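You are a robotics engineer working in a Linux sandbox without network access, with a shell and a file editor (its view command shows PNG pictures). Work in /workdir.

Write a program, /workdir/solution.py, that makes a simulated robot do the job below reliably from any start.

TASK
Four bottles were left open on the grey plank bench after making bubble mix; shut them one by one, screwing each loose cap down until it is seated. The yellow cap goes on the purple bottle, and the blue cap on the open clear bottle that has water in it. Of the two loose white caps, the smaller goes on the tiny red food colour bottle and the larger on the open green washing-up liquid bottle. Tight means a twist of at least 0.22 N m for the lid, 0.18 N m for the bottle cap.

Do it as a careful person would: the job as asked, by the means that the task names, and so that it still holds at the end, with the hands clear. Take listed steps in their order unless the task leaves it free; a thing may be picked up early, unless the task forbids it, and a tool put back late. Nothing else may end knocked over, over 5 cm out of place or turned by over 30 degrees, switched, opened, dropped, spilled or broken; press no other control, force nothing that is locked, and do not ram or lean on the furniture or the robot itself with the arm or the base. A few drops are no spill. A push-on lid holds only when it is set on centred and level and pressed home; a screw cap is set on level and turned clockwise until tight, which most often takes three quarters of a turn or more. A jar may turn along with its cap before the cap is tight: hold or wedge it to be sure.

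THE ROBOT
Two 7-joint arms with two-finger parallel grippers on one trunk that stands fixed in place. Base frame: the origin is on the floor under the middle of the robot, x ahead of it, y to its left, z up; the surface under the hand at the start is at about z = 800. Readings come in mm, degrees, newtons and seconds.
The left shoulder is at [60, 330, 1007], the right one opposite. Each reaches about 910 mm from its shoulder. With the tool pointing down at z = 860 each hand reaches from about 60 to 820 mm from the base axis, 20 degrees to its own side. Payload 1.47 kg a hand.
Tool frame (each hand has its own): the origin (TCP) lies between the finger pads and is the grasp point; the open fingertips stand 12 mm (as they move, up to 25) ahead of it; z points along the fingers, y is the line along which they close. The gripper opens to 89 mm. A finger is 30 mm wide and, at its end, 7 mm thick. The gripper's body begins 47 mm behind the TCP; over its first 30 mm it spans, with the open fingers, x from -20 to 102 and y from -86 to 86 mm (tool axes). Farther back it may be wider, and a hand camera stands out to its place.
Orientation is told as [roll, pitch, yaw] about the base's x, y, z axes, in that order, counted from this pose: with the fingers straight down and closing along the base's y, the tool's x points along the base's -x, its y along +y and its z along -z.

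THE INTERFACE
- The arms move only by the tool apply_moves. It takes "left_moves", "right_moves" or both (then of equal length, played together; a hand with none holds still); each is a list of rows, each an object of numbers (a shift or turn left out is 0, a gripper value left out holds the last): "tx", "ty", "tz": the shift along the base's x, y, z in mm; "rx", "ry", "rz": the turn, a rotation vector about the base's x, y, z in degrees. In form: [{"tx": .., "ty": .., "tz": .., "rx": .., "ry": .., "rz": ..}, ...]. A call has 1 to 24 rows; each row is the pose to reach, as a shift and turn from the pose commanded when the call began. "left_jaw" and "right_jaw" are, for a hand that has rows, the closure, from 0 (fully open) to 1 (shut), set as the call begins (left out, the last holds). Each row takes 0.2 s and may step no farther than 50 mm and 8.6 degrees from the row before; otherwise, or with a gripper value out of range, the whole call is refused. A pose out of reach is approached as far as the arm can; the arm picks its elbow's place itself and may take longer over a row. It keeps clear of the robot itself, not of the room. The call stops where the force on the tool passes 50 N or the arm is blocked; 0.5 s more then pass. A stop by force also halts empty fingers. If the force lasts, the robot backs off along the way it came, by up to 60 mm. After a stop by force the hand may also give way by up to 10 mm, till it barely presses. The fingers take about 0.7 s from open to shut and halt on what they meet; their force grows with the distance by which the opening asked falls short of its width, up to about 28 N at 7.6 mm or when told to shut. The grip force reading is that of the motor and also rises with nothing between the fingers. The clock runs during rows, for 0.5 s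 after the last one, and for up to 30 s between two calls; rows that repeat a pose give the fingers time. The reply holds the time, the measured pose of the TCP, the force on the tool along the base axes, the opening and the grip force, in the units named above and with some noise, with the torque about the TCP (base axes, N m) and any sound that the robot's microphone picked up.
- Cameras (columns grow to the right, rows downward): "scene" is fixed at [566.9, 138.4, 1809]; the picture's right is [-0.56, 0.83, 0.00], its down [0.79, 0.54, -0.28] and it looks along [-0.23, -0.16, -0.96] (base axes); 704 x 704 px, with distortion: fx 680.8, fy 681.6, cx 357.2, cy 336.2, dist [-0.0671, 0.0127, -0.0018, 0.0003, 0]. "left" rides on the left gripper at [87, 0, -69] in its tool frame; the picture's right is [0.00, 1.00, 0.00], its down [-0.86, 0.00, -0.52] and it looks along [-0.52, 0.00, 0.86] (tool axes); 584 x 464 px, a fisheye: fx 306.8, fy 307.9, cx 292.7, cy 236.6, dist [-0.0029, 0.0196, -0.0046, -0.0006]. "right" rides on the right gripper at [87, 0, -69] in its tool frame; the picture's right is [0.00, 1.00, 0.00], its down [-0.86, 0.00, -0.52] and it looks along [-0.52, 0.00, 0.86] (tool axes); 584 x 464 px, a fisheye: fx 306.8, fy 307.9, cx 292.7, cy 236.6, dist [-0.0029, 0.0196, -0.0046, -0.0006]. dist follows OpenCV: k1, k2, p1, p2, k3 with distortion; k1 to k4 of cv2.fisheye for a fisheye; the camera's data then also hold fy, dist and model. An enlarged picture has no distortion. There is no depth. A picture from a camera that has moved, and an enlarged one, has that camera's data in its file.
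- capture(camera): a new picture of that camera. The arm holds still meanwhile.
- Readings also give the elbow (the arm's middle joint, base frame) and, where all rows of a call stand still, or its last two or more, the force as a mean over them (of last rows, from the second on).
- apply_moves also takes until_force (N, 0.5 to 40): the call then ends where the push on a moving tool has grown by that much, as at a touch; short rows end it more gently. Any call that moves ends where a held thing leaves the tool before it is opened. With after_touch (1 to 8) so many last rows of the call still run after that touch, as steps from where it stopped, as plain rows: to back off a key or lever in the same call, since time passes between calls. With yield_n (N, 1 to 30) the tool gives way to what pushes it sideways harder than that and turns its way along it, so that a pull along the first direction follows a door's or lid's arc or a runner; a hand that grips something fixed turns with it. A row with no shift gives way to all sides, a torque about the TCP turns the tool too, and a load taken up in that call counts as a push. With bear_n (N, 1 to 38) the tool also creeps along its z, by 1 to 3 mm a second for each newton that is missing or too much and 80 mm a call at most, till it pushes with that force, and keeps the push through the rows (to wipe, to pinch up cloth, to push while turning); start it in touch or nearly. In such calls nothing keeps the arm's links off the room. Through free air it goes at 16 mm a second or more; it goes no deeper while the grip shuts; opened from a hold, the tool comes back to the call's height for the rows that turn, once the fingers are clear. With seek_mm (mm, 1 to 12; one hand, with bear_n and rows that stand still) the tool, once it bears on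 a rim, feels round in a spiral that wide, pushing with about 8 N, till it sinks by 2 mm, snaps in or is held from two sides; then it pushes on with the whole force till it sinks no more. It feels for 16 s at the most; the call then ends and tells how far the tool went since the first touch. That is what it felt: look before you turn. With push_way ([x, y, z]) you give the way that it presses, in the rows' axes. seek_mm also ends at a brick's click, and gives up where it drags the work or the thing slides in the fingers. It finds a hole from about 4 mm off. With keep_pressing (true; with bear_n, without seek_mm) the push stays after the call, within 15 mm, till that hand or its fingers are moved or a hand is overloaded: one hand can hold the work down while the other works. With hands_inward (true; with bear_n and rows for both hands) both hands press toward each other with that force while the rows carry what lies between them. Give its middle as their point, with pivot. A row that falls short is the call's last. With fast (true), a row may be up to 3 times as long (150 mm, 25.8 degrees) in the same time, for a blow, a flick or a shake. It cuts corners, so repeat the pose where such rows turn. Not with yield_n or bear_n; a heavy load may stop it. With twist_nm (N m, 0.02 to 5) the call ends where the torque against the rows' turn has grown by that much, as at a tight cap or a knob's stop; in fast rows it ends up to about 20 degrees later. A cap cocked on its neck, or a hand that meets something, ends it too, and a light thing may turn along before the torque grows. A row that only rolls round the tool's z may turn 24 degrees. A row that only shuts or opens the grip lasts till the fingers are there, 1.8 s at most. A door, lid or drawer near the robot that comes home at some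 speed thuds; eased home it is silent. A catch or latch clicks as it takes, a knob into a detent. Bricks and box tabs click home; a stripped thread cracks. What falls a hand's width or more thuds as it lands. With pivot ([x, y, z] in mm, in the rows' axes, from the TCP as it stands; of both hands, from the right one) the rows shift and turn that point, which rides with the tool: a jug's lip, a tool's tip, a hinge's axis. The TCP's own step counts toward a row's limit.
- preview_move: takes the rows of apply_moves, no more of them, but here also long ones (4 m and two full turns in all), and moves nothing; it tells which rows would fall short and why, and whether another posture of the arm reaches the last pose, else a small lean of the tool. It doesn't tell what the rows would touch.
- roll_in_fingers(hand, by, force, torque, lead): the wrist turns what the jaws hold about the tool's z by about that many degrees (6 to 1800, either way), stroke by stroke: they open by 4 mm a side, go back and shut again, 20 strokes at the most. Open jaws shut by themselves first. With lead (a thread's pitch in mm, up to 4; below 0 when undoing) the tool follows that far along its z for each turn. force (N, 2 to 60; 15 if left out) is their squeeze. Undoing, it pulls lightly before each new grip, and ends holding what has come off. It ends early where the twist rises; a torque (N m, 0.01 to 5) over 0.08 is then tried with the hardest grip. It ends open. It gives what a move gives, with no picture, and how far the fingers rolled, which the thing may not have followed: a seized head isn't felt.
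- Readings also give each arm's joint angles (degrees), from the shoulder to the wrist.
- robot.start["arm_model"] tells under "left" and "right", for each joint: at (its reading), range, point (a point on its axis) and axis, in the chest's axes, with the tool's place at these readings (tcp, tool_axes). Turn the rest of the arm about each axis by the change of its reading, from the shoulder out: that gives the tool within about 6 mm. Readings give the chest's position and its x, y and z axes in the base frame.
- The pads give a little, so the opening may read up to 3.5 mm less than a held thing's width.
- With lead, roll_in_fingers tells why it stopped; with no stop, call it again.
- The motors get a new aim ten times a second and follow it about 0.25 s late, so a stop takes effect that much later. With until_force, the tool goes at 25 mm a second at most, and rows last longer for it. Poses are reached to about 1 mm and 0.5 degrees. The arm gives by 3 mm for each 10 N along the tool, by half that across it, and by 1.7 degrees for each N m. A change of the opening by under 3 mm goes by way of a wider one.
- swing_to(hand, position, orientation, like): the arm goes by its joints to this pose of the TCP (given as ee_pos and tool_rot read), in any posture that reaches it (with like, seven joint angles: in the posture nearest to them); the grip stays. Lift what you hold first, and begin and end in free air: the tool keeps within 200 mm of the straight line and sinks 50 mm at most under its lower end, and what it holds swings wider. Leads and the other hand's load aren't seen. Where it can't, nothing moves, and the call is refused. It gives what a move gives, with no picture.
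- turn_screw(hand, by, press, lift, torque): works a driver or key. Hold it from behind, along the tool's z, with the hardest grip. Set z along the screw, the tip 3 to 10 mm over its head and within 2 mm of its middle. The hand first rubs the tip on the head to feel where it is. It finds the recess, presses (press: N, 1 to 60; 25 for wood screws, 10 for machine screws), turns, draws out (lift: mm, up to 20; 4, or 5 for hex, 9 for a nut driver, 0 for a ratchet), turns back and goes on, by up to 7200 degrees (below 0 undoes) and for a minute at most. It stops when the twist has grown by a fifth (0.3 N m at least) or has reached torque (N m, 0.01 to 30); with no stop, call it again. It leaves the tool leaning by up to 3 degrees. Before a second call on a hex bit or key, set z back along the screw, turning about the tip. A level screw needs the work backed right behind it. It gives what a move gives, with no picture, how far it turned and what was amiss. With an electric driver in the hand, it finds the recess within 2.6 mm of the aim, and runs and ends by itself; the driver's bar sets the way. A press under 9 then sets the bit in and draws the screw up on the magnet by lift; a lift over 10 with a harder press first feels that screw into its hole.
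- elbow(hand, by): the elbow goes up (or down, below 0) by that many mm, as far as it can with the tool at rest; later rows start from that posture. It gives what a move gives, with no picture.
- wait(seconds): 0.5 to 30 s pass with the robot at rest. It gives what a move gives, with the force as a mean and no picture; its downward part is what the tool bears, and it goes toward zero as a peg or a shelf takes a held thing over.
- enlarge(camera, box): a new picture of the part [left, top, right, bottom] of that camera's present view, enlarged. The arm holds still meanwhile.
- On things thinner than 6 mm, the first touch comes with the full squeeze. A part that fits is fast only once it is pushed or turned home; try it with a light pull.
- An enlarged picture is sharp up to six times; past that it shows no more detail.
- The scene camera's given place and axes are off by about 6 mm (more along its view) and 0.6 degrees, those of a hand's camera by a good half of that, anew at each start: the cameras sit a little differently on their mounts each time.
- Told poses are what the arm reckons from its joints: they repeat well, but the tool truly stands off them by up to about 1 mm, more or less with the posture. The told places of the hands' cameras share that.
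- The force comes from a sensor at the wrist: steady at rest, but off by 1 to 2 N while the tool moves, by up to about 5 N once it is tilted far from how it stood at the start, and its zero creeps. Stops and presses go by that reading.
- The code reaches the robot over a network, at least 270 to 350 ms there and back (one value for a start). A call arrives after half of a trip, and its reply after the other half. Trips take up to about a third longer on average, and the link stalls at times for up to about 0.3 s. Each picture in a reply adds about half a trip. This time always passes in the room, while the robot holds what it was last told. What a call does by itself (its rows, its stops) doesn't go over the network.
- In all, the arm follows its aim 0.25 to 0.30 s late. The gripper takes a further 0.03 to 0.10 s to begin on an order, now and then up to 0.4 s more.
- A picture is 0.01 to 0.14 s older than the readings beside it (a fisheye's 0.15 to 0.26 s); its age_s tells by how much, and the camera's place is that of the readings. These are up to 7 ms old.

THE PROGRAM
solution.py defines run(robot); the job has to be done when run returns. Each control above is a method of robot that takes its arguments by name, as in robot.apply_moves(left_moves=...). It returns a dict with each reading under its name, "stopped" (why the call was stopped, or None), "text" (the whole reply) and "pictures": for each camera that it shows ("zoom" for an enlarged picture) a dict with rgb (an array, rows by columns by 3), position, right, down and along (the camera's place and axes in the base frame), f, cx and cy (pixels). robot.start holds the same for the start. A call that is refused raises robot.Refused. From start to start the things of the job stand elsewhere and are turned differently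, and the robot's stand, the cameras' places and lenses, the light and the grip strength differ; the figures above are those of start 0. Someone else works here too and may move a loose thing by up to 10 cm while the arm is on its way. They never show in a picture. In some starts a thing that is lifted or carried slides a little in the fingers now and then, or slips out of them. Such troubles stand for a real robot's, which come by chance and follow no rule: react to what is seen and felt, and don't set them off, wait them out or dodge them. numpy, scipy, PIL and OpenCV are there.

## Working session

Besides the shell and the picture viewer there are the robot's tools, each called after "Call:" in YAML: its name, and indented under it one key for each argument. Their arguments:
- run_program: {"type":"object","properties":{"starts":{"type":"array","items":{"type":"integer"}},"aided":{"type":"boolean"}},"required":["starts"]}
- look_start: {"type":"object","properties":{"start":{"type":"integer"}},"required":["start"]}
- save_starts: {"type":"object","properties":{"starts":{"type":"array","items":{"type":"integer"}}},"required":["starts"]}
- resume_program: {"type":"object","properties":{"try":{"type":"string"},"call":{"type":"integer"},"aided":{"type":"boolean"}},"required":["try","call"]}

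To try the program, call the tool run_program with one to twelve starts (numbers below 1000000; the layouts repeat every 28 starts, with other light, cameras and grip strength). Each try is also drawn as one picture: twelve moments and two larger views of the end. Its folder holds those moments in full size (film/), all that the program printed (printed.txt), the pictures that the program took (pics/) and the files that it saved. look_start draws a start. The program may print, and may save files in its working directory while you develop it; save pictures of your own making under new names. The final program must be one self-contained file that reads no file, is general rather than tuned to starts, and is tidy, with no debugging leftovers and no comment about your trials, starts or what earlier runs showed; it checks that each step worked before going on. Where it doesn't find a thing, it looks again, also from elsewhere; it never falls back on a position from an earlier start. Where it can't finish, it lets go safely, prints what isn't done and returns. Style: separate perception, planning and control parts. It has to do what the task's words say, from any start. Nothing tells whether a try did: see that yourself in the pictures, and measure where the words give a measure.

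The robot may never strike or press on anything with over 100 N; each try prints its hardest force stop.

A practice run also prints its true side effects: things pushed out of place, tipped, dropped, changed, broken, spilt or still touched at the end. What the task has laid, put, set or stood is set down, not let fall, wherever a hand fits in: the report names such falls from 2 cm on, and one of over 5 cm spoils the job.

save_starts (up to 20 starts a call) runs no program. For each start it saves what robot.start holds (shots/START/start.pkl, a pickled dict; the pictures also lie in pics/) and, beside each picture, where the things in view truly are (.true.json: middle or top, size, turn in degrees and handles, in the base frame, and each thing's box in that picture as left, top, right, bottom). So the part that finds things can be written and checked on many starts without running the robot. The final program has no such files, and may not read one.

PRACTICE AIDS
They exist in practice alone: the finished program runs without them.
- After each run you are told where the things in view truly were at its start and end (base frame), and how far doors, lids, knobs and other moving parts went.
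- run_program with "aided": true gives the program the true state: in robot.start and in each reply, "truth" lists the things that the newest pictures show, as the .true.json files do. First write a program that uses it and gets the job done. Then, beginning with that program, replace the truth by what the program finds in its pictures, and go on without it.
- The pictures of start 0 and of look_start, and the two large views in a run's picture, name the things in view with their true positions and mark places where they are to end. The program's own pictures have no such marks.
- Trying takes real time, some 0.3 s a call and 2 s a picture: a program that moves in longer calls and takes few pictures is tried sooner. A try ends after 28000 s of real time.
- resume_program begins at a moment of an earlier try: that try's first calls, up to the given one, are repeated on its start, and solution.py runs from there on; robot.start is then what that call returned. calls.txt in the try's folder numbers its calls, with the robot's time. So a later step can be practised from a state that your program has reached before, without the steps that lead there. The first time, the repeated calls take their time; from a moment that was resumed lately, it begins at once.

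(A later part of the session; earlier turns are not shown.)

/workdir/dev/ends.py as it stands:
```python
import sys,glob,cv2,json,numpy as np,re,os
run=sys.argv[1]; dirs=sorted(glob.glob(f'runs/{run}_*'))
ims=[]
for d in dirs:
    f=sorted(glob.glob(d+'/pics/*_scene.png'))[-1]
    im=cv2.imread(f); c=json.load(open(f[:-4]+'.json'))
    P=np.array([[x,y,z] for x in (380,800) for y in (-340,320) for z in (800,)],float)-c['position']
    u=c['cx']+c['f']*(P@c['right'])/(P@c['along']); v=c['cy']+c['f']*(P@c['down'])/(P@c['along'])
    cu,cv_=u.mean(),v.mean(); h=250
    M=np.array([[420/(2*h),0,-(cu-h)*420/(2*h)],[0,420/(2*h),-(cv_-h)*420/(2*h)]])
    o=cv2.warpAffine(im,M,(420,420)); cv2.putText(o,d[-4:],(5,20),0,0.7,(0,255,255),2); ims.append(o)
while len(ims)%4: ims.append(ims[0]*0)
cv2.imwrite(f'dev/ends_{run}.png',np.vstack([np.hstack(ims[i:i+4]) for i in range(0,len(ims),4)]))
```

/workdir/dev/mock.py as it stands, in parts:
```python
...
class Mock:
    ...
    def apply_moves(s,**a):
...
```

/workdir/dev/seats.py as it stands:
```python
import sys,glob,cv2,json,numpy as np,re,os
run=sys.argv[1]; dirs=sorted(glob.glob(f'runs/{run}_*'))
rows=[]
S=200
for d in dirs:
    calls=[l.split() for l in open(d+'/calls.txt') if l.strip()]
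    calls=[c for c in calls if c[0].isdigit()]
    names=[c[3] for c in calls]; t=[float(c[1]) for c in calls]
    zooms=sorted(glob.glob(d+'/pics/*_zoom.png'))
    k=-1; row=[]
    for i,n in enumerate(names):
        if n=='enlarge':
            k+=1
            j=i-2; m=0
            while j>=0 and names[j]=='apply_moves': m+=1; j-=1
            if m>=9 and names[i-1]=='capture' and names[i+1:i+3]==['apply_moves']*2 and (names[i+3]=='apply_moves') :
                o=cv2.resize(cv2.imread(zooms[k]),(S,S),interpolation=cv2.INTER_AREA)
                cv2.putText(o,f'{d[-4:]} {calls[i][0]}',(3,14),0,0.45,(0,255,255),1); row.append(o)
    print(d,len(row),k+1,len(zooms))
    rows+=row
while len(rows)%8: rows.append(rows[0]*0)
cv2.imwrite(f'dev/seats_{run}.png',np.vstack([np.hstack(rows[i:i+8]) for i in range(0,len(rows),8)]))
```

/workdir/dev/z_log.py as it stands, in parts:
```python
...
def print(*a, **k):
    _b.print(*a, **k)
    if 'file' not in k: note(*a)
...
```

```bash
cd /workdir; python dev/ends.py 037; python dev/seats.py 037; awk '{print $1,$2,$4}' runs/037_start28006/calls.txt | sed -n 365,440p | tr '\n' ';' | sed 's/apply_moves/m/g'; echo; awk '{print $1,$2,$4}' runs/037_start28002/calls.txt | sed -n 280,434p | tr '\n' ';' | sed 's/apply_moves/m/g'; grep -v "apply_moves$\|capture$\|enlarge$\|swing_to$" runs/037_start28002/calls.txt
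```

```text
runs/037_start1032 4 60 60
runs/037_start1033 4 56 56
runs/037_start1034 4 54 54
runs/037_start1035 4 54 54
runs/037_start28000 4 56 56
runs/037_start28001 4 56 56
runs/037_start28002 4 57 57
runs/037_start28003 4 56 56
runs/037_start28004 4 56 56
runs/037_start28005 4 56 56
runs/037_start28006 4 56 56
runs/037_start28007 4 55 55
365 544.9 capture;366 545.4 enlarge;367 547.4 m;368 547.7 capture;369 550.0 m;370 552.1 m;371 555.4 m;372 555.7 capture;373 557.4 m;374 557.7 capture;375 558.4 enlarge;376 560.3 m;377 561.9 m;378 567.2 m;379 568.5 m;380 571.5 m;381 573.1 m;382 576.4 m;383 577.8 m;384 579.1 m;385 580.5 m;386 581.9 m;387 583.3 m;388 584.7 m;389 586.0 m;390 587.4 m;391 588.7 m;392 590.1 m;393 591.5 m;394 591.9 capture;395 592.4 enlarge;396 594.0 m;397 597.3 m;398 598.6 m;399 600.4 m;400 602.8 m;401 608.0 swing_to;402 608.3 capture;403 613.8 swing_to;404 614.1 capture;405 616.3 m;406 616.6 capture;407 617.2 enlarge;408 619.1 m;409 619.5 capture;410 621.7 m;411 623.4 m;412 624.5 m;413 628.0 m;414 630.0 m;415 631.3 m;416 632.6 m;417 634.3 m;418 636.7 m;419 639.8 swing_to;420 640.2 capture;421 644.6 swing_to;422 645.0 capture;423 647.7 m;424 648.1 capture;425 648.7 enlarge;426 650.3 m;427 650.7 capture;428 652.7 m;429 654.8 m;430 656.1 m;431 658.2 m;432 660.0 m;433 661.7 m;434 663.6 m;435 665.3 m;436 666.7 m;437 668.1 m;438 670.6 m;439 674.0 swing_to;440 674.3 capture;
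280 371.2 capture;281 371.7 enlarge;282 373.1 m;283 373.4 capture;284 375.4 m;285 376.8 m;286 379.6 m;287 379.9 capture;288 381.8 m;289 382.1 capture;290 382.6 enlarge;291 384.4 m;292 385.9 m;293 389.5 m;294 390.8 m;295 392.9 m;296 394.1 m;297 397.4 m;298 398.7 m;299 400.7 m;300 402.0 m;301 404.9 m;302 406.2 m;303 407.5 m;304 408.7 m;305 410.0 m;306 411.2 m;307 412.5 m;308 412.8 capture;309 413.3 enlarge;310 415.1 m;311 417.8 m;312 419.1 m;313 420.7 m;314 423.0 m;315 426.8 swing_to;316 427.1 capture;317 431.5 swing_to;318 431.8 capture;319 432.3 capture;320 434.3 m;321 434.6 capture;322 435.1 enlarge;323 437.0 m;324 437.3 capture;325 439.4 m;326 440.9 m;327 442.1 m;328 443.4 m;329 445.1 m;330 446.7 m;331 448.0 m;332 449.6 m;333 451.9 m;334 455.6 swing_to;335 455.9 capture;336 459.8 m;337 460.1 capture;338 460.6 capture;339 462.0 m;340 462.3 capture;341 462.8 enlarge;342 465.9 m;343 466.2 capture;344 466.7 enlarge;345 469.5 m;346 469.8 capture;347 470.3 capture;348 472.5 m;349 472.8 capture;350 473.3 enlarge;351 474.9 m;352 476.4 m;353 476.7 capture;354 477.2 enlarge;355 478.4 m;356 480.7 m;357 482.1 m;358 482.4 capture;359 482.9 capture;360 484.4 m;361 484.7 capture;362 485.1 enlarge;363 485.7 capture;364 486.2 enlarge;365 487.7 m;366 489.7 m;367 490.0 capture;368 490.5 enlarge;369 491.9 m;370 493.2 m;371 493.5 capture;372 493.9 enlarge;373 495.4 m;374 499.0 m;375 499.3 capture;376 503.4 swing_to;377 503.7 capture;378 504.2 capture;379 506.2 m;380 506.5 capture;381 507.0 enlarge;382 508.8 m;383 509.1 capture;384 511.2 m;385 513.2 m;386 516.8 m;387 517.0 capture;388 518.2 m;389 521.7 m;390 522.9 m;391 524.6 m;392 526.9 m;393 530.5 swing_to;394 530.8 capture;395 535.1 swing_to;396 535.4 capture;397 535.9 capture;398 538.1 m;399 538.4 capture;400 538.9 enlarge;401 540.7 m;402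 541.0 capture;403 543.1 m;404 545.1 m;405 548.6 m;406 548.9 capture;407 550.4 m;408 550.6 capture;409 551.1 enlarge;410 553.3 m;411 554.5 m;412 562.6 m;413 563.9 m;414 565.7 m;415 567.8 m;416 569.0 m;417 572.6 m;418 573.9 m;419 575.1 m;420 576.4 m;421 577.7 m;422 578.9 m;423 580.2 m;424 581.4 m;425 582.7 m;426 583.0 capture;427 583.5 enlarge;428 584.9 m;429 588.4 m;430 590.0 m;431 591.6 m;432 593.9 m;433 597.5 swing_to;434 597.8 capture;
```

View /workdir/dev/seats_037.png

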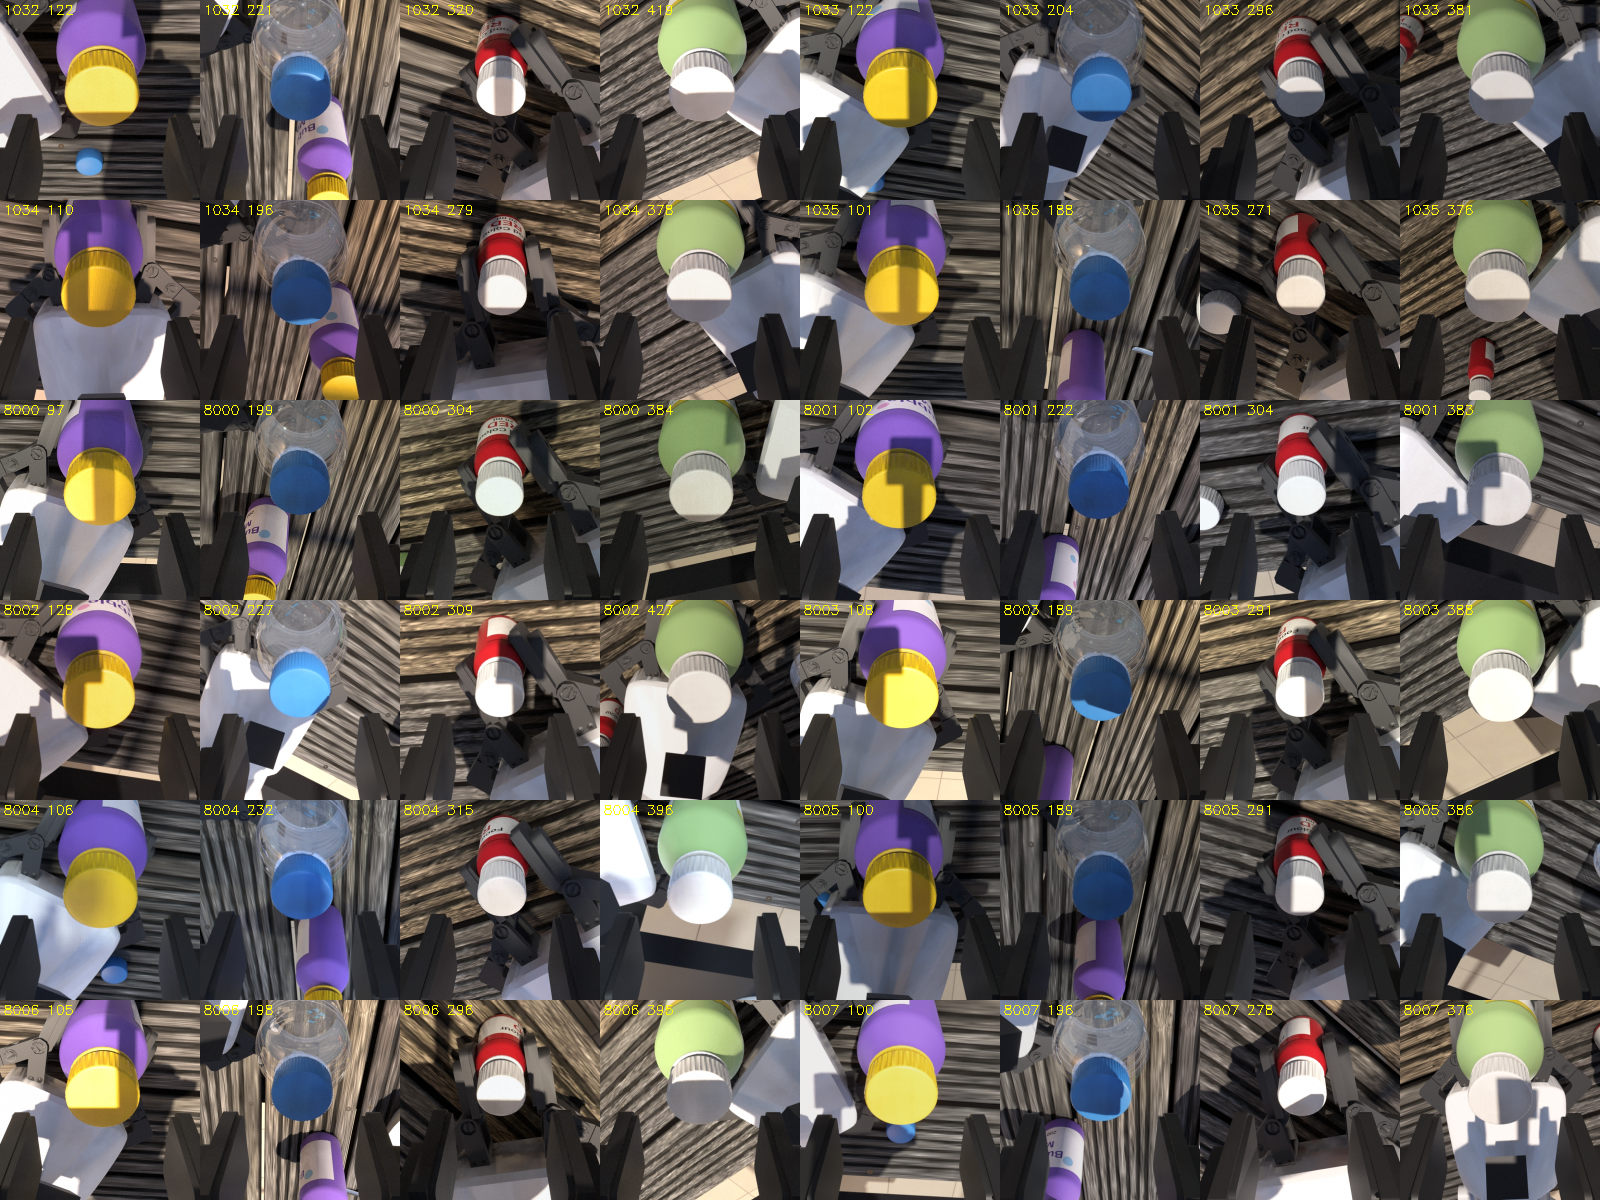

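View /workdir/dev/ends_037.png

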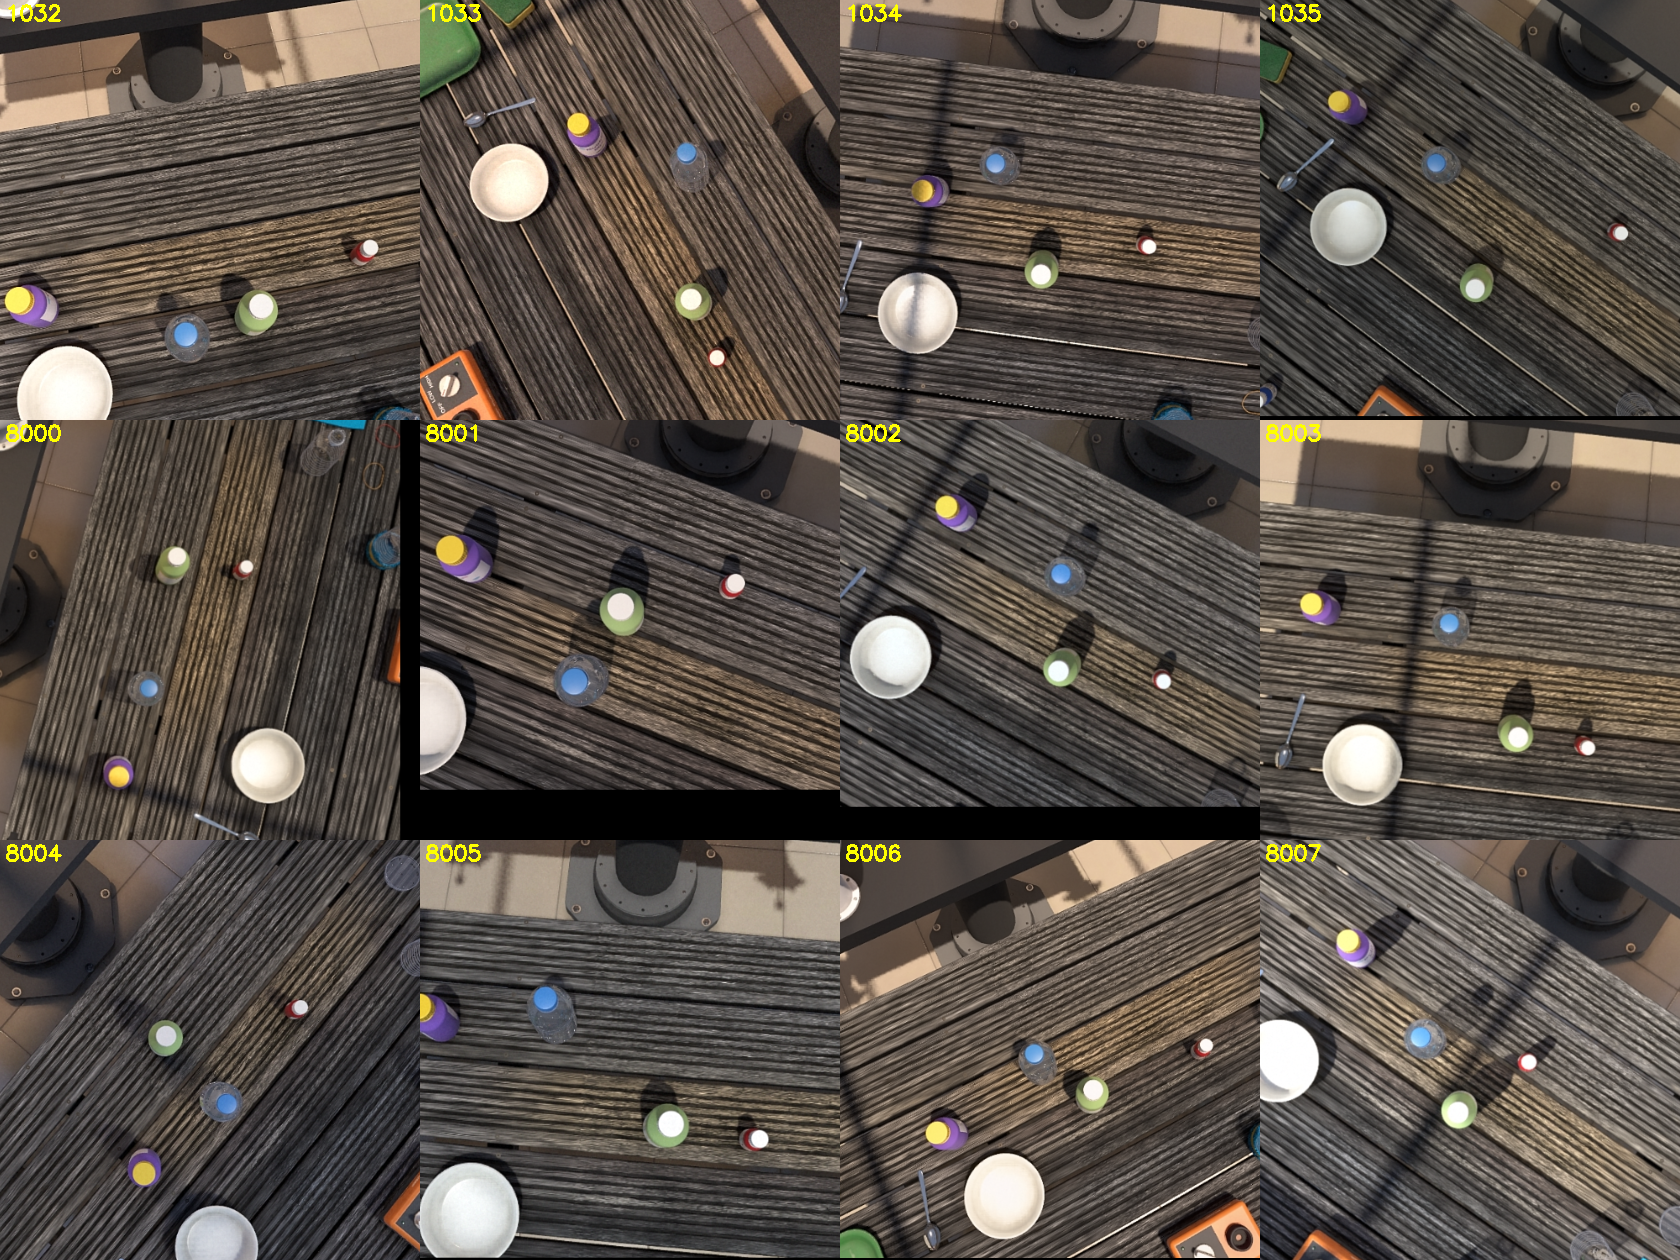

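```bash
cd /workdir && cat > solution.py <<'P'
import numpy as np
def show(tag, r):
    print(tag, r['t'], *[(s, r[s+'_ee_pos'], r[s+'_tool_rot'], r[s+'_wrist_force'], r[s+'_ft_torque'], r[s+'_width']) for s in ('left','right')], sep='\n   ')
    print('   ', [(t['name'], t['centre'], t.get('yaw'), t.get('tilt')) for t in r.get('truth') or [] if t['name'] in ('lid','washing-up liquid bottle')])
def run(robot):
    r = robot.start
    show('start', r)
    print(r.get('text','')[:600])
    side = 'left' if abs(r['left_tool_rot'][0])+abs(r['left_tool_rot'][1]) < 10 else 'right'
    for k in range(7):
        r = robot.apply_moves(**{side+'_moves': [{'rz': -2.0}, {'rz': -2.0}]})
        show(k, r)
P
```

```text
(no output)
```

Call:
resume_program:
  try: "037_start28006"
  call: 386
  aided: true

```text
start 28006: the program ran to its end; ended at 588 s after 7 calls; force stops 1, the hardest at 50 N; side effects: soap is still touched; soap/cap is still touched; picture: runs/038_start28006/film.png
truly, at the start (base frame, mm): food colour bottle middle [740.0, 220.0, 836.0], turned 71.0 degrees; washing-up liquid bottle middle [727.0, -9.0, 881.0], turned -30.0 degrees; empty plastic bottle middle [634.0, -68.0, 892.0], turned 93.0 degrees; bubble mix bottle middle [672.0, -266.0, 866.0], turned -75.0 degrees; bottle cap middle [440.0, -230.0, 807.0], turned -90.0 degrees; lid middle [440.0, -90.0, 808.0], turned -90.0 degrees; lid middle [440.0, 60.0, 808.0], turned -90.0 degrees; bottle base middle [655.0, 500.0, 812.0], turned -80.0 degrees
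truly, at the end (base frame, mm): food colour bottle middle [685.0, 204.0, 836.0], turned 71.0 degrees; washing-up liquid bottle middle [557.0, 37.0, 882.0], turned -34.0 degrees; empty plastic bottle middle [635.0, -67.0, 892.0], turned 93.0 degrees; bubble mix bottle middle [672.0, -266.0, 866.0], turned -74.0 degrees; lid middle [557.0, 38.0, 959.0], turned -16.0 degrees; bottle cap middle [635.0, -67.0, 981.0], turned 141.0 degrees; lid middle [687.0, 205.0, 875.0], turned -64.0 degrees; lid middle [672.0, -266.0, 929.0], turned -18.0 degrees; shallow bowl middle [810.0, -220.0, 822.0], turned -90.0 degrees; bottomless bottle middle [775.0, 400.0, 880.0], turned -60.0 degrees
truly, parts that move: air pump dial turns from 0 (shut) to 90 (open) degrees: 0 at the start, 0 to 0 on the way, 0 at the end
7.0, 205.0, 875.0], -64.0, 21), ('lid', [672.0, -266.0, 929.0], -18.0, 0)]
1
   581.1
   ('left', [558.2, 37.0, 978.4], [0.3, 0.1, 143.4], [-0.1, -0.3, 0.4], [-0.01, 0.04, 0.28], 31.2)
   ('right', [550.4, 35.1, 848.1], [0.0, 75.2, -162.7], [1.2, 1.0, 0.1], [-0.04, 0.05, -0.32], 54.3)
    [('washing-up liquid bottle', [557.0, 37.0, 882.0], -31.0, 0), ('lid', [557.0, 37.0, 959.0], -8.0, 0), ('lid', [687.0, 205.0, 875.0], -64.0, 21), ('lid', [672.0, -266.0, 929.0], -18.0, 0)]
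2
   582.5
   ('left', [558.2, 37.0, 978.4], [0.3, 0.1, 141.4], [-0.1, -0.2, 0.2], [-0.03, 0.02, 0.28], 31.2)
   ('right', [550.4, 35.1, 848.1], [0.0, 75.2, -162.7], [1.2, 0.9, 0.2], [-0.04, 0.04, -0.33], 54.3)
    [('washing-up liquid bottle', [557.0, 37.0, 882.0], -31.0, 0), ('lid', [557.0, 37.0, 959.0], -10.0, 0), ('lid', [687.0, 205.0, 875.0], -64.0, 21), ('lid', [672.0, -266.0, 929.0], -18.0, 0)]
3
   583.9
   ('left', [558.1, 36.9, 978.3], [0.3, 0.1, 139.3], [-0.2, -0.3, 0.3], [0.0, 0.01, 0.28], 31.2)
   ('right', [550.4, 35.1, 848.1], [0.0, 75.2, -162.7], [1.2, 1.3, -0.1], [-0.04, 0.01, -0.39], 54.3)
    [('washing-up liquid bottle', [557.0, 37.0, 882.0], -31.0, 0), ('lid', [557.0, 37.0, 959.0], -12.0, 0), ('lid', [687.0, 205.0, 875.0], -64.0, 21), ('lid', [672.0, -266.0, 929.0], -18.0, 0)]
4
   585.2
   ('left', [558.2, 36.8, 978.3], [0.3, 0.1, 137.7], [-0.2, -0.7, 0.4], [-0.03, 0.0, 0.51], 31.2)
   ('right', [550.4, 35.0, 848.1], [0.2, 75.2, -163.0], [1.3, 1.2, 0.1], [-0.06, 0.02, -0.58], 54.3)
    [('washing-up liquid bottle', [557.0, 37.0, 882.0], -31.0, 0), ('lid', [557.0, 37.0, 959.0], -13.0, 0), ('lid', [687.0, 205.0, 875.0], -64.0, 21), ('lid', [672.0, -266.0, 929.0], -18.0, 0)]
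5
   586.6
   ('left', [558.1, 36.8, 978.3], [0.2, 0.0, 136.1], [-1.0, -1.6, 0.2], [-0.12, 0.05, 0.82], 31.2)
   ('right', [550.7, 35.3, 848.1], [0.1, 75.2, -163.5], [1.6, 2.9, 0.1], [-0.1, 0.04, -0.93], 54.3)
    [('washing-up liquid bottle', [557.0, 37.0, 882.0], -33.0, 0), ('lid', [557.0, 37.0, 959.0], -15.0, 0), ('lid', [687.0, 205.0, 875.0], -64.0, 21), ('lid', [672.0, -266.0, 929.0], -18.0, 0)]
6
   588.0
   ('left', [558.2, 36.9, 978.4], [0.4, 0.0, 134.3], [-1.2, -1.6, 0.5], [-0.09, 0.08, 0.71], 31.2)
   ('right', [550.9, 35.3, 848.2], [0.5, 75.1, -162.9], [2.2, 3.1, 0.7], [-0.17, 0.11, -0.8], 54.7)
    [('washing-up liquid bottle', [557.0, 37.0, 882.0], -34.0, 0), ('lid', [557.0, 38.0, 959.0], -16.0, 0), ('lid', [687.0, 205.0, 875.0], -64.0, 21), ('lid', [672.0, -266.0, 929.0], -18.0, 0)]
```

```bash
cd /workdir && cp dev/final_035.py solution.py
```

```text
(no output)
```

Call:
run_program:
  starts: [560008,560009,560010,560011,560012,560013,560014,560015,560016,560017,560018,560019]

```text
start 560008: the program ran to its end; ended at 533 s after 365 calls; force stops 0; side effects: none; picture: runs/039_start560008/film.png
truly, at the start (base frame, mm): food colour bottle middle [660.0, 146.0, 836.0], turned 63.0 degrees; washing-up liquid bottle middle [638.0, 53.0, 881.0], turned 78.0 degrees; empty plastic bottle middle [640.0, -96.0, 892.0], turned -124.0 degrees; bubble mix bottle middle [635.0, -243.0, 866.0], turned -112.0 degrees; bottle cap middle [440.0, -230.0, 807.0], turned -90.0 degrees; lid middle [440.0, -90.0, 808.0], turned -90.0 degrees; lid middle [440.0, 60.0, 808.0], turned -90.0 degrees; lid middle [440.0, 200.0, 808.0], turned -90.0 degrees
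truly, at the end (base frame, mm): food colour bottle middle [659.0, 145.0, 836.0], turned 62.0 degrees; washing-up liquid bottle middle [639.0, 52.0, 881.0], turned 77.0 degrees; empty plastic bottle middle [641.0, -97.0, 892.0], turned -123.0 degrees; bubble mix bottle middle [636.0, -245.0, 866.0], turned -112.0 degrees; lid middle [636.0, -245.0, 929.0], turned -13.0 degrees; bottle base middle [655.0, 500.0, 812.0], turned -80.0 degrees; sponge middle [660.0, -550.0, 816.0]
truly, parts that move: air pump dial turns from 0 (shut) to 90 (open) degrees: 0 at the start, 0 to 0 on the way, 0 at the end
The yellow cap turned 261 degrees, to a twist of 0.31 N m.
The blue cap turned 357 degrees, to a twist of 0.28 N m.
The small white cap turned 261 degrees, to a twist of 0.30 N m.
The large white cap turned 267 degrees, to a twist of 0.30 N m.
All four bottles are shut tight.

start 560009: the program ran to its end; ended at 596 s after 391 calls; force stops 0; side effects: none; picture: runs/039_start560009/film.png
truly, at the start (base frame, mm): food colour bottle middle [572.0, 295.0, 836.0], turned -33.0 degrees; washing-up liquid bottle middle [444.0, 104.0, 881.0], turned 88.0 degrees; empty plastic bottle middle [615.0, -46.0, 892.0], turned 6.0 degrees; bubble mix bottle middle [576.0, -246.0, 866.0], turned 18.0 degrees; lid middle [390.0, 200.0, 808.0], turned -90.0 degrees; lid middle [390.0, -90.0, 808.0], turned -90.0 degrees; lid middle [390.0, 60.0, 808.0], turned -90.0 degrees; bottle cap middle [390.0, -230.0, 807.0], turned -90.0 degrees
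truly, at the end (base frame, mm): food colour bottle middle [574.0, 290.0, 836.0], turned -33.0 degrees; washing-up liquid bottle middle [449.0, 106.0, 881.0], turned 87.0 degrees; empty plastic bottle middle [615.0, -47.0, 892.0], turned 5.0 degrees; bubble mix bottle middle [576.0, -247.0, 866.0], turned 16.0 degrees; lid middle [576.0, -247.0, 929.0], turned -18.0 degrees; lid middle [574.0, 290.0, 869.0], turned 47.0 degrees; bottle base middle [605.0, 500.0, 812.0], turned -80.0 degrees; sponge middle [610.0, -550.0, 816.0]; lid middle [449.0, 106.0, 959.0], turned -31.0 degrees
truly, parts that move: air pump dial turns from 0 (shut) to 90 (open) degrees: 0 at the start, 0 to 0 on the way, 0 at the end
The yellow cap turned 263 degrees, to a twist of 0.32 N m.
The blue cap turned 353 degrees, to a twist of 0.27 N m.
The small white cap turned 260 degrees, to a twist of 0.30 N m.
The large white cap turned 269 degrees, to a twist of 0.30 N m.
All four bottles are shut tight.

start 560010: the program ran to its end; ended at 580 s after 390 calls; force stops 0; side effects: none; picture: runs/039_start560010/film.png
truly, at the start (base frame, mm): food colour bottle middle [614.0, 266.0, 836.0], turned 77.0 degrees; washing-up liquid bottle middle [612.0, 119.0, 881.0], turned 51.0 degrees; empty plastic bottle middle [658.0, -70.0, 892.0], turned -38.0 degrees; bubble mix bottle middle [599.0, -224.0, 866.0], turned -116.0 degrees; lid middle [390.0, 200.0, 808.0], turned -90.0 degrees; lid middle [390.0, 60.0, 808.0], turned -90.0 degrees; bottle cap middle [390.0, -230.0, 807.0], turned -90.0 degrees; lid middle [390.0, -90.0, 808.0], turned -90.0 degrees
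truly, at the end (base frame, mm): food colour bottle middle [615.0, 265.0, 836.0], turned 76.0 degrees; washing-up liquid bottle middle [612.0, 118.0, 881.0], turned 51.0 degrees; empty plastic bottle middle [653.0, -68.0, 892.0], turned -27.0 degrees; bubble mix bottle middle [599.0, -224.0, 866.0], turned -116.0 degrees; lid middle [599.0, -224.0, 929.0], turned -17.0 degrees; sponge middle [610.0, -550.0, 816.0]; lid middle [615.0, 265.0, 869.0], turned 41.0 degrees
truly, parts that move: air pump dial turns from 0 (shut) to 90 (open) degrees: 0 at the start, 0 to 0 on the way, 0 at the end; hand pump plunger slides from 0 (shut) to 50 (open) mm: -0 at the start, -0 to -0 on the way, -0 at the end
The yellow cap turned 261 degrees, to a twist of 0.31 N m.
The blue cap turned 356 degrees, to a twist of 0.26 N m.
The small white cap turned 262 degrees, to a twist of 0.32 N m.
The large white cap turned 267 degrees, to a twist of 0.30 N m.
All four bottles are shut tight.

start 560011: the program ran to its end; ended at 608 s after 405 calls; force stops 0; side effects: none; picture: runs/039_start560011/film.png
truly, at the start (base frame, mm): food colour bottle middle [662.0, 120.0, 836.0], turned -173.0 degrees; washing-up liquid bottle middle [500.0, -15.0, 881.0], turned -137.0 degrees; empty plastic bottle middle [648.0, -49.0, 892.0], turned -84.0 degrees; bubble mix bottle middle [662.0, -268.0, 866.0], turned -79.0 degrees; bottle cap middle [440.0, -230.0, 807.0], turned -90.0 degrees; lid middle [440.0, -90.0, 808.0], turned -90.0 degrees; bottle base middle [655.0, 500.0, 812.0], turned -80.0 degrees
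truly, at the end (base frame, mm): food colour bottle middle [663.0, 117.0, 836.0], turned -173.0 degrees; washing-up liquid bottle middle [500.0, -14.0, 881.0], turned -138.0 degrees; empty plastic bottle middle [652.0, -46.0, 892.0], turned -85.0 degrees; bubble mix bottle middle [662.0, -268.0, 866.0], turned -79.0 degrees; lid middle [662.0, -268.0, 929.0], turned 93.0 degrees; bottle base middle [655.0, 500.0, 812.0], turned -80.0 degrees; sponge middle [660.0, -550.0, 816.0]
truly, parts that move: air pump dial turns from 0 (shut) to 90 (open) degrees: 0 at the start, 0 to 0 on the way, 0 at the end
The yellow cap turned 261 degrees, to a twist of 0.31 N m.
The blue cap turned 358 degrees, to a twist of 0.26 N m.
The small white cap turned 261 degrees, to a twist of 0.30 N m.
The large white cap turned 265 degrees, to a twist of 0.30 N m.
All four bottles are shut tight.

start 560012: the program ran to its end; ended at 652 s after 429 calls; force stops 0; side effects: none; picture: runs/039_start560012/film.png
truly, at the start (base frame, mm): food colour bottle middle [541.0, 264.0, 836.0], turned -28.0 degrees; washing-up liquid bottle middle [525.0, 186.0, 881.0], turned -99.0 degrees; empty plastic bottle middle [641.0, 12.0, 892.0], turned -155.0 degrees; bubble mix bottle middle [662.0, -160.0, 866.0], turned 24.0 degrees; lid middle [440.0, -40.0, 808.0], turned -90.0 degrees; bottle cap middle [440.0, -180.0, 807.0], turned -90.0 degrees; lid middle [440.0, 110.0, 808.0], turned -90.0 degrees; lid middle [440.0, 250.0, 808.0], turned -90.0 degrees
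truly, at the end (base frame, mm): food colour bottle middle [543.0, 263.0, 836.0], turned -29.0 degrees; washing-up liquid bottle middle [524.0, 183.0, 881.0], turned -100.0 degrees; empty plastic bottle middle [647.0, 12.0, 892.0], turned -156.0 degrees; bubble mix bottle middle [664.0, -161.0, 866.0], turned 21.0 degrees; lid middle [524.0, 183.0, 959.0], turned -11.0 degrees; lid middle [543.0, 263.0, 869.0], turned 141.0 degrees; sponge middle [660.0, -500.0, 816.0]; bottle base middle [655.0, 550.0, 812.0], turned -80.0 degrees
truly, parts that move: air pump dial turns from 0 (shut) to 90 (open) degrees: 0 at the start, 0 to 0 on the way, 0 at the end
The yellow cap turned 263 degrees, to a twist of 0.31 N m.
The blue cap turned 353 degrees, to a twist of 0.26 N m.
The small white cap turned 263 degrees, to a twist of 0.31 N m.
The large white cap turned 268 degrees, to a twist of 0.31 N m.
All four bottles are shut tight.

start 560013: the program ran to its end; ended at 571 s after 393 calls; force stops 0; side effects: none; picture: runs/039_start560013/film.png
truly, at the start (base frame, mm): food colour bottle middle [562.0, 194.0, 836.0], turned 163.0 degrees; washing-up liquid bottle middle [501.0, 93.0, 881.0], turned -87.0 degrees; empty plastic bottle middle [605.0, -60.0, 892.0], turned 68.0 degrees; bubble mix bottle middle [536.0, -265.0, 866.0], turned 126.0 degrees; lid middle [440.0, 200.0, 808.0], turned -90.0 degrees; lid middle [440.0, 60.0, 808.0], turned -90.0 degrees; lid middle [440.0, -90.0, 808.0], turned -90.0 degrees; bottle cap middle [440.0, -230.0, 807.0], turned -90.0 degrees
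truly, at the end (base frame, mm): food colour bottle middle [562.0, 195.0, 836.0], turned 164.0 degrees; washing-up liquid bottle middle [506.0, 88.0, 881.0], turned -94.0 degrees; empty plastic bottle middle [606.0, -58.0, 892.0], turned 68.0 degrees; bubble mix bottle middle [535.0, -264.0, 866.0], turned 128.0 degrees; lid middle [535.0, -264.0, 929.0], turned -12.0 degrees; lid middle [562.0, 195.0, 869.0], turned 32.0 degrees; bottle base middle [655.0, 500.0, 812.0], turned -80.0 degrees; sponge middle [660.0, -550.0, 816.0]; lid middle [506.0, 88.0, 959.0], turned -2.0 degrees
The yellow cap turned 260 degrees, to a twist of 0.32 N m.
The blue cap turned 355 degrees, to a twist of 0.29 N m.
The small white cap turned 261 degrees, to a twist of 0.30 N m.
The large white cap turned 268 degrees, to a twist of 0.30 N m.
All four bottles are shut tight.

start 560014: the program ran to its end; ended at 581 s after 399 calls; force stops 0; side effects: none; picture: runs/039_start560014/film.png
truly, at the start (base frame, mm): food colour bottle middle [591.0, 122.0, 836.0], turned -77.0 degrees; washing-up liquid bottle middle [702.0, 107.0, 881.0], turned -33.0 degrees; empty plastic bottle middle [609.0, -60.0, 892.0], turned -145.0 degrees; bubble mix bottle middle [532.0, -186.0, 866.0], turned -34.0 degrees; bottle cap middle [390.0, -180.0, 807.0], turned -90.0 degrees; lid middle [390.0, -40.0, 808.0], turned -90.0 degrees; lid middle [390.0, 110.0, 808.0], turned -90.0 degrees; lid middle [390.0, 250.0, 808.0], turned -90.0 degrees
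truly, at the end (base frame, mm): food colour bottle middle [592.0, 121.0, 836.0], turned -78.0 degrees; washing-up liquid bottle middle [691.0, 134.0, 881.0], turned -42.0 degrees; empty plastic bottle middle [609.0, -59.0, 892.0], turned -143.0 degrees; bubble mix bottle middle [530.0, -186.0, 866.0], turned -34.0 degrees; lid middle [530.0, -186.0, 929.0], turned -14.0 degrees; sponge middle [610.0, -500.0, 816.0]; bottle base middle [605.0, 550.0, 812.0], turned -80.0 degrees; bottomless bottle middle [725.0, 450.0, 880.0], turned -60.0 degrees
truly, parts that move: air pump dial turns from 0 (shut) to 90 (open) degrees: 0 at the start, 0 to 0 on the way, 0 at the end
The yellow cap turned 261 degrees, to a twist of 0.32 N m.
The blue cap turned 354 degrees, to a twist of 0.27 N m.
The small white cap turned 263 degrees, to a twist of 0.32 N m.
The large white cap turned 267 degrees, to a twist of 0.30 N m.
All four bottles are shut tight.

start 560015: the program ran to its end; ended at 548 s after 393 calls; force stops 0; side effects: none; picture: runs/039_start560015/film.png
truly, at the start (base frame, mm): food colour bottle middle [630.0, 123.0, 836.0], turned 77.0 degrees; washing-up liquid bottle middle [679.0, -75.0, 881.0], turned -165.0 degrees; empty plastic bottle middle [625.0, -176.0, 892.0], turned 177.0 degrees; bubble mix bottle middle [567.0, -339.0, 866.0], turned -8.0 degrees; lid middle [440.0, -140.0, 808.0], turned -90.0 degrees; bottle cap middle [440.0, -280.0, 807.0], turned -90.0 degrees; lid middle [440.0, 150.0, 808.0], turned -90.0 degrees; lid middle [440.0, 10.0, 808.0], turned -90.0 degrees
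truly, at the end (base frame, mm): food colour bottle middle [632.0, 121.0, 836.0], turned 76.0 degrees; washing-up liquid bottle middle [677.0, -74.0, 881.0], turned -165.0 degrees; empty plastic bottle middle [623.0, -173.0, 892.0], turned 167.0 degrees; bubble mix bottle middle [566.0, -341.0, 866.0], turned -8.0 degrees; lid middle [566.0, -341.0, 929.0], turned -17.0 degrees; bottle cap middle [623.0, -173.0, 979.0], turned -85.0 degrees; bottle base middle [655.0, 450.0, 812.0], turned -80.0 degrees; sponge middle [660.0, -600.0, 816.0]
truly, parts that move: air pump dial turns from 0 (shut) to 90 (open) degrees: 0 at the start, 0 to 0 on the way, 0 at the end
The yellow cap turned 261 degrees, to a twist of 0.32 N m.
The blue cap turned 364 degrees, to a twist of 0.28 N m.
The small white cap turned 261 degrees, to a twist of 0.32 N m.
The large white cap turned 265 degrees, to a twist of 0.30 N m.
All four bottles are shut tight.

start 560016: the program ran to its end; ended at 632 s after 443 calls; force stops 0; side effects: none; picture: runs/039_start560016/film.png
truly, at the start (base frame, mm): food colour bottle middle [549.0, 186.0, 836.0], turned 166.0 degrees; washing-up liquid bottle middle [655.0, 99.0, 881.0], turned 8.0 degrees; empty plastic bottle middle [721.0, -96.0, 892.0], turned -108.0 degrees; bubble mix bottle middle [705.0, -266.0, 866.0], turned -35.0 degrees; lid middle [490.0, 150.0, 808.0], turned -90.0 degrees; lid middle [490.0, 10.0, 808.0], turned -90.0 degrees; lid middle [490.0, -140.0, 808.0], turned -90.0 degrees; bottle cap middle [490.0, -280.0, 807.0], turned -90.0 degrees
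truly, at the end (base frame, mm): food colour bottle middle [550.0, 185.0, 836.0], turned 165.0 degrees; washing-up liquid bottle middle [656.0, 98.0, 881.0], turned 8.0 degrees; empty plastic bottle middle [727.0, -95.0, 892.0], turned -108.0 degrees; bubble mix bottle middle [709.0, -264.0, 866.0], turned -36.0 degrees; lid middle [550.0, 185.0, 869.0], turned 41.0 degrees
truly, parts that move: air pump dial turns from 0 (shut) to 90 (open) degrees: 0 at the start, 0 to 0 on the way, 0 at the end
The yellow cap turned 260 degrees, to a twist of 0.30 N m.
The blue cap turned 351 degrees, to a twist of 0.26 N m.
The small white cap turned 261 degrees, to a twist of 0.30 N m.
The large white cap turned 266 degrees, to a twist of 0.31 N m.
All four bottles are shut tight.

start 560017: the program ran to its end; ended at 672 s after 447 calls; force stops 0; side effects: none; picture: runs/039_start560017/film.png
truly, at the start (base frame, mm): food colour bottle middle [628.0, 236.0, 836.0], turned -18.0 degrees; washing-up liquid bottle middle [629.0, -6.0, 881.0], turned 26.0 degrees; empty plastic bottle middle [575.0, -115.0, 892.0], turned 158.0 degrees; bubble mix bottle middle [515.0, -235.0, 866.0], turned -103.0 degrees; lid middle [440.0, 200.0, 808.0], turned -90.0 degrees; lid middle [440.0, 60.0, 808.0], turned -90.0 degrees; bottle cap middle [440.0, -230.0, 807.0], turned -90.0 degrees; lid middle [440.0, -90.0, 808.0], turned -90.0 degrees
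truly, at the end (base frame, mm): food colour bottle middle [629.0, 235.0, 836.0], turned -19.0 degrees; washing-up liquid bottle middle [632.0, -6.0, 881.0], turned 22.0 degrees; empty plastic bottle middle [576.0, -114.0, 892.0], turned 159.0 degrees; bubble mix bottle middle [517.0, -235.0, 866.0], turned -92.0 degrees; lid middle [517.0, -235.0, 929.0], turned 3.0 degrees; bottle base middle [655.0, 500.0, 812.0], turned -80.0 degrees; sponge middle [660.0, -550.0, 816.0]; lid middle [629.0, 235.0, 869.0], turned 36.0 degrees; bottle cap middle [576.0, -114.0, 979.0], turned -74.0 degrees
truly, parts that move: air pump dial turns from 0 (shut) to 90 (open) degrees: 0 at the start, 0 to 0 on the way, 0 at the end
The yellow cap turned 259 degrees, to a twist of 0.30 N m.
The blue cap turned 360 degrees, to a twist of 0.30 N m.
The small white cap turned 263 degrees, to a twist of 0.30 N m.
The large white cap turned 272 degrees, to a twist of 0.30 N m.
All four bottles are shut tight.

start 560018: the program ran to its end; ended at 641 s after 423 calls; force stops 0; side effects: none; picture: runs/039_start560018/film.png
truly, at the start (base frame, mm): food colour bottle middle [521.0, 87.0, 836.0], turned -102.0 degrees; washing-up liquid bottle middle [615.0, -50.0, 881.0], turned 111.0 degrees; empty plastic bottle middle [507.0, -116.0, 892.0], turned 80.0 degrees; bubble mix bottle middle [597.0, -224.0, 866.0], turned 175.0 degrees; bottle cap middle [390.0, -230.0, 807.0], turned -90.0 degrees; lid middle [390.0, -90.0, 808.0], turned -90.0 degrees; lid middle [390.0, 60.0, 808.0], turned -90.0 degrees; lid middle [390.0, 200.0, 808.0], turned -90.0 degrees
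truly, at the end (base frame, mm): food colour bottle middle [520.0, 89.0, 836.0], turned -103.0 degrees; washing-up liquid bottle middle [614.0, -49.0, 881.0], turned 111.0 degrees; empty plastic bottle middle [507.0, -112.0, 892.0], turned 72.0 degrees; bubble mix bottle middle [597.0, -222.0, 866.0], turned 172.0 degrees; lid middle [597.0, -222.0, 929.0], turned -16.0 degrees; sponge middle [610.0, -550.0, 816.0]; bottle cap middle [507.0, -112.0, 979.0], turned -79.0 degrees
truly, parts that move: air pump dial turns from 0 (shut) to 90 (open) degrees: 0 at the start, 0 to 0 on the way, 0 at the end
The yellow cap turned 263 degrees, to a twist of 0.30 N m.
The blue cap turned 368 degrees, to a twist of 0.27 N m.
The small white cap turned 262 degrees, to a twist of 0.30 N m.
Setback: the clear bottle is no longer seen at [ 507. -117.].
The large white cap turned 267 degrees, to a twist of 0.32 N m.
All four bottles are shut tight.

start 560019: the program ran to its end; ended at 567 s after 402 calls; force stops 0; side effects: none; picture: runs/039_start560019/film.png
truly, at the start (base frame, mm): food colour bottle middle [416.0, 315.0, 836.0], turned -107.0 degrees; washing-up liquid bottle middle [489.0, 154.0, 881.0], turned -74.0 degrees; empty plastic bottle middle [646.0, -3.0, 892.0], turned 41.0 degrees; bubble mix bottle middle [536.0, -163.0, 866.0], turned -68.0 degrees; lid middle [390.0, 250.0, 808.0], turned -90.0 degrees; lid middle [390.0, 110.0, 808.0], turned -90.0 degrees; lid middle [390.0, -40.0, 808.0], turned -90.0 degrees; bottle cap middle [390.0, -180.0, 807.0], turned -90.0 degrees
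truly, at the end (base frame, mm): food colour bottle middle [415.0, 316.0, 836.0], turned -107.0 degrees; washing-up liquid bottle middle [488.0, 156.0, 881.0], turned -76.0 degrees; empty plastic bottle middle [649.0, 1.0, 892.0], turned 30.0 degrees; bubble mix bottle middle [536.0, -163.0, 866.0], turned -76.0 degrees; lid middle [415.0, 316.0, 869.0], turned 32.0 degrees; lid middle [488.0, 156.0, 959.0], turned -54.0 degrees; sponge middle [610.0, -500.0, 816.0]; bottle base middle [605.0, 550.0, 812.0], turned -80.0 degrees; lid middle [536.0, -163.0, 929.0], turned -17.0 degrees; bottomless bottle middle [725.0, 450.0, 880.0], turned -60.0 degrees
truly, parts that move: air pump dial turns from 0 (shut) to 90 (open) degrees: 0 at the start, 0 to 0 on the way, 0 at the end
The yellow cap turned 269 degrees, to a twist of 0.33 N m.
The blue cap turned 367 degrees, to a twist of 0.25 N m.
The small white cap turned 262 degrees, to a twist of 0.30 N m.
The large white cap turned 268 degrees, to a twist of 0.30 N m.
All four bottles are shut tight.
```

```bash
cd /workdir; sed -i 's/h=250/h=290/' dev/ends.py; python dev/ends.py 039; python dev/seats.py 039; cmp solution.py dev/final_035.py; grep -n "open(\|print(\|note(\|pickle\|truth\|start [0-9]" solution.py
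```

```text
runs/039_start560008 4 52 52
runs/039_start560009 4 54 54
runs/039_start560010 4 54 54
runs/039_start560011 4 54 54
runs/039_start560012 4 56 56
runs/039_start560013 4 56 56
runs/039_start560014 4 54 54
runs/039_start560015 4 54 54
runs/039_start560016 4 56 56
runs/039_start560017 4 56 56
runs/039_start560018 4 58 58
runs/039_start560019 4 54 54
1677:        print(f"The {bottle.cap.name} turned {self.turned[bottle]:.0f} degrees, to a twist of {twist:.2f} N m.")
1777:            print(f"Setback: {setback}.")
1804:        print(f"Not done: {'; '.join(faults)}." if faults else "All four bottles are shut tight.")
```

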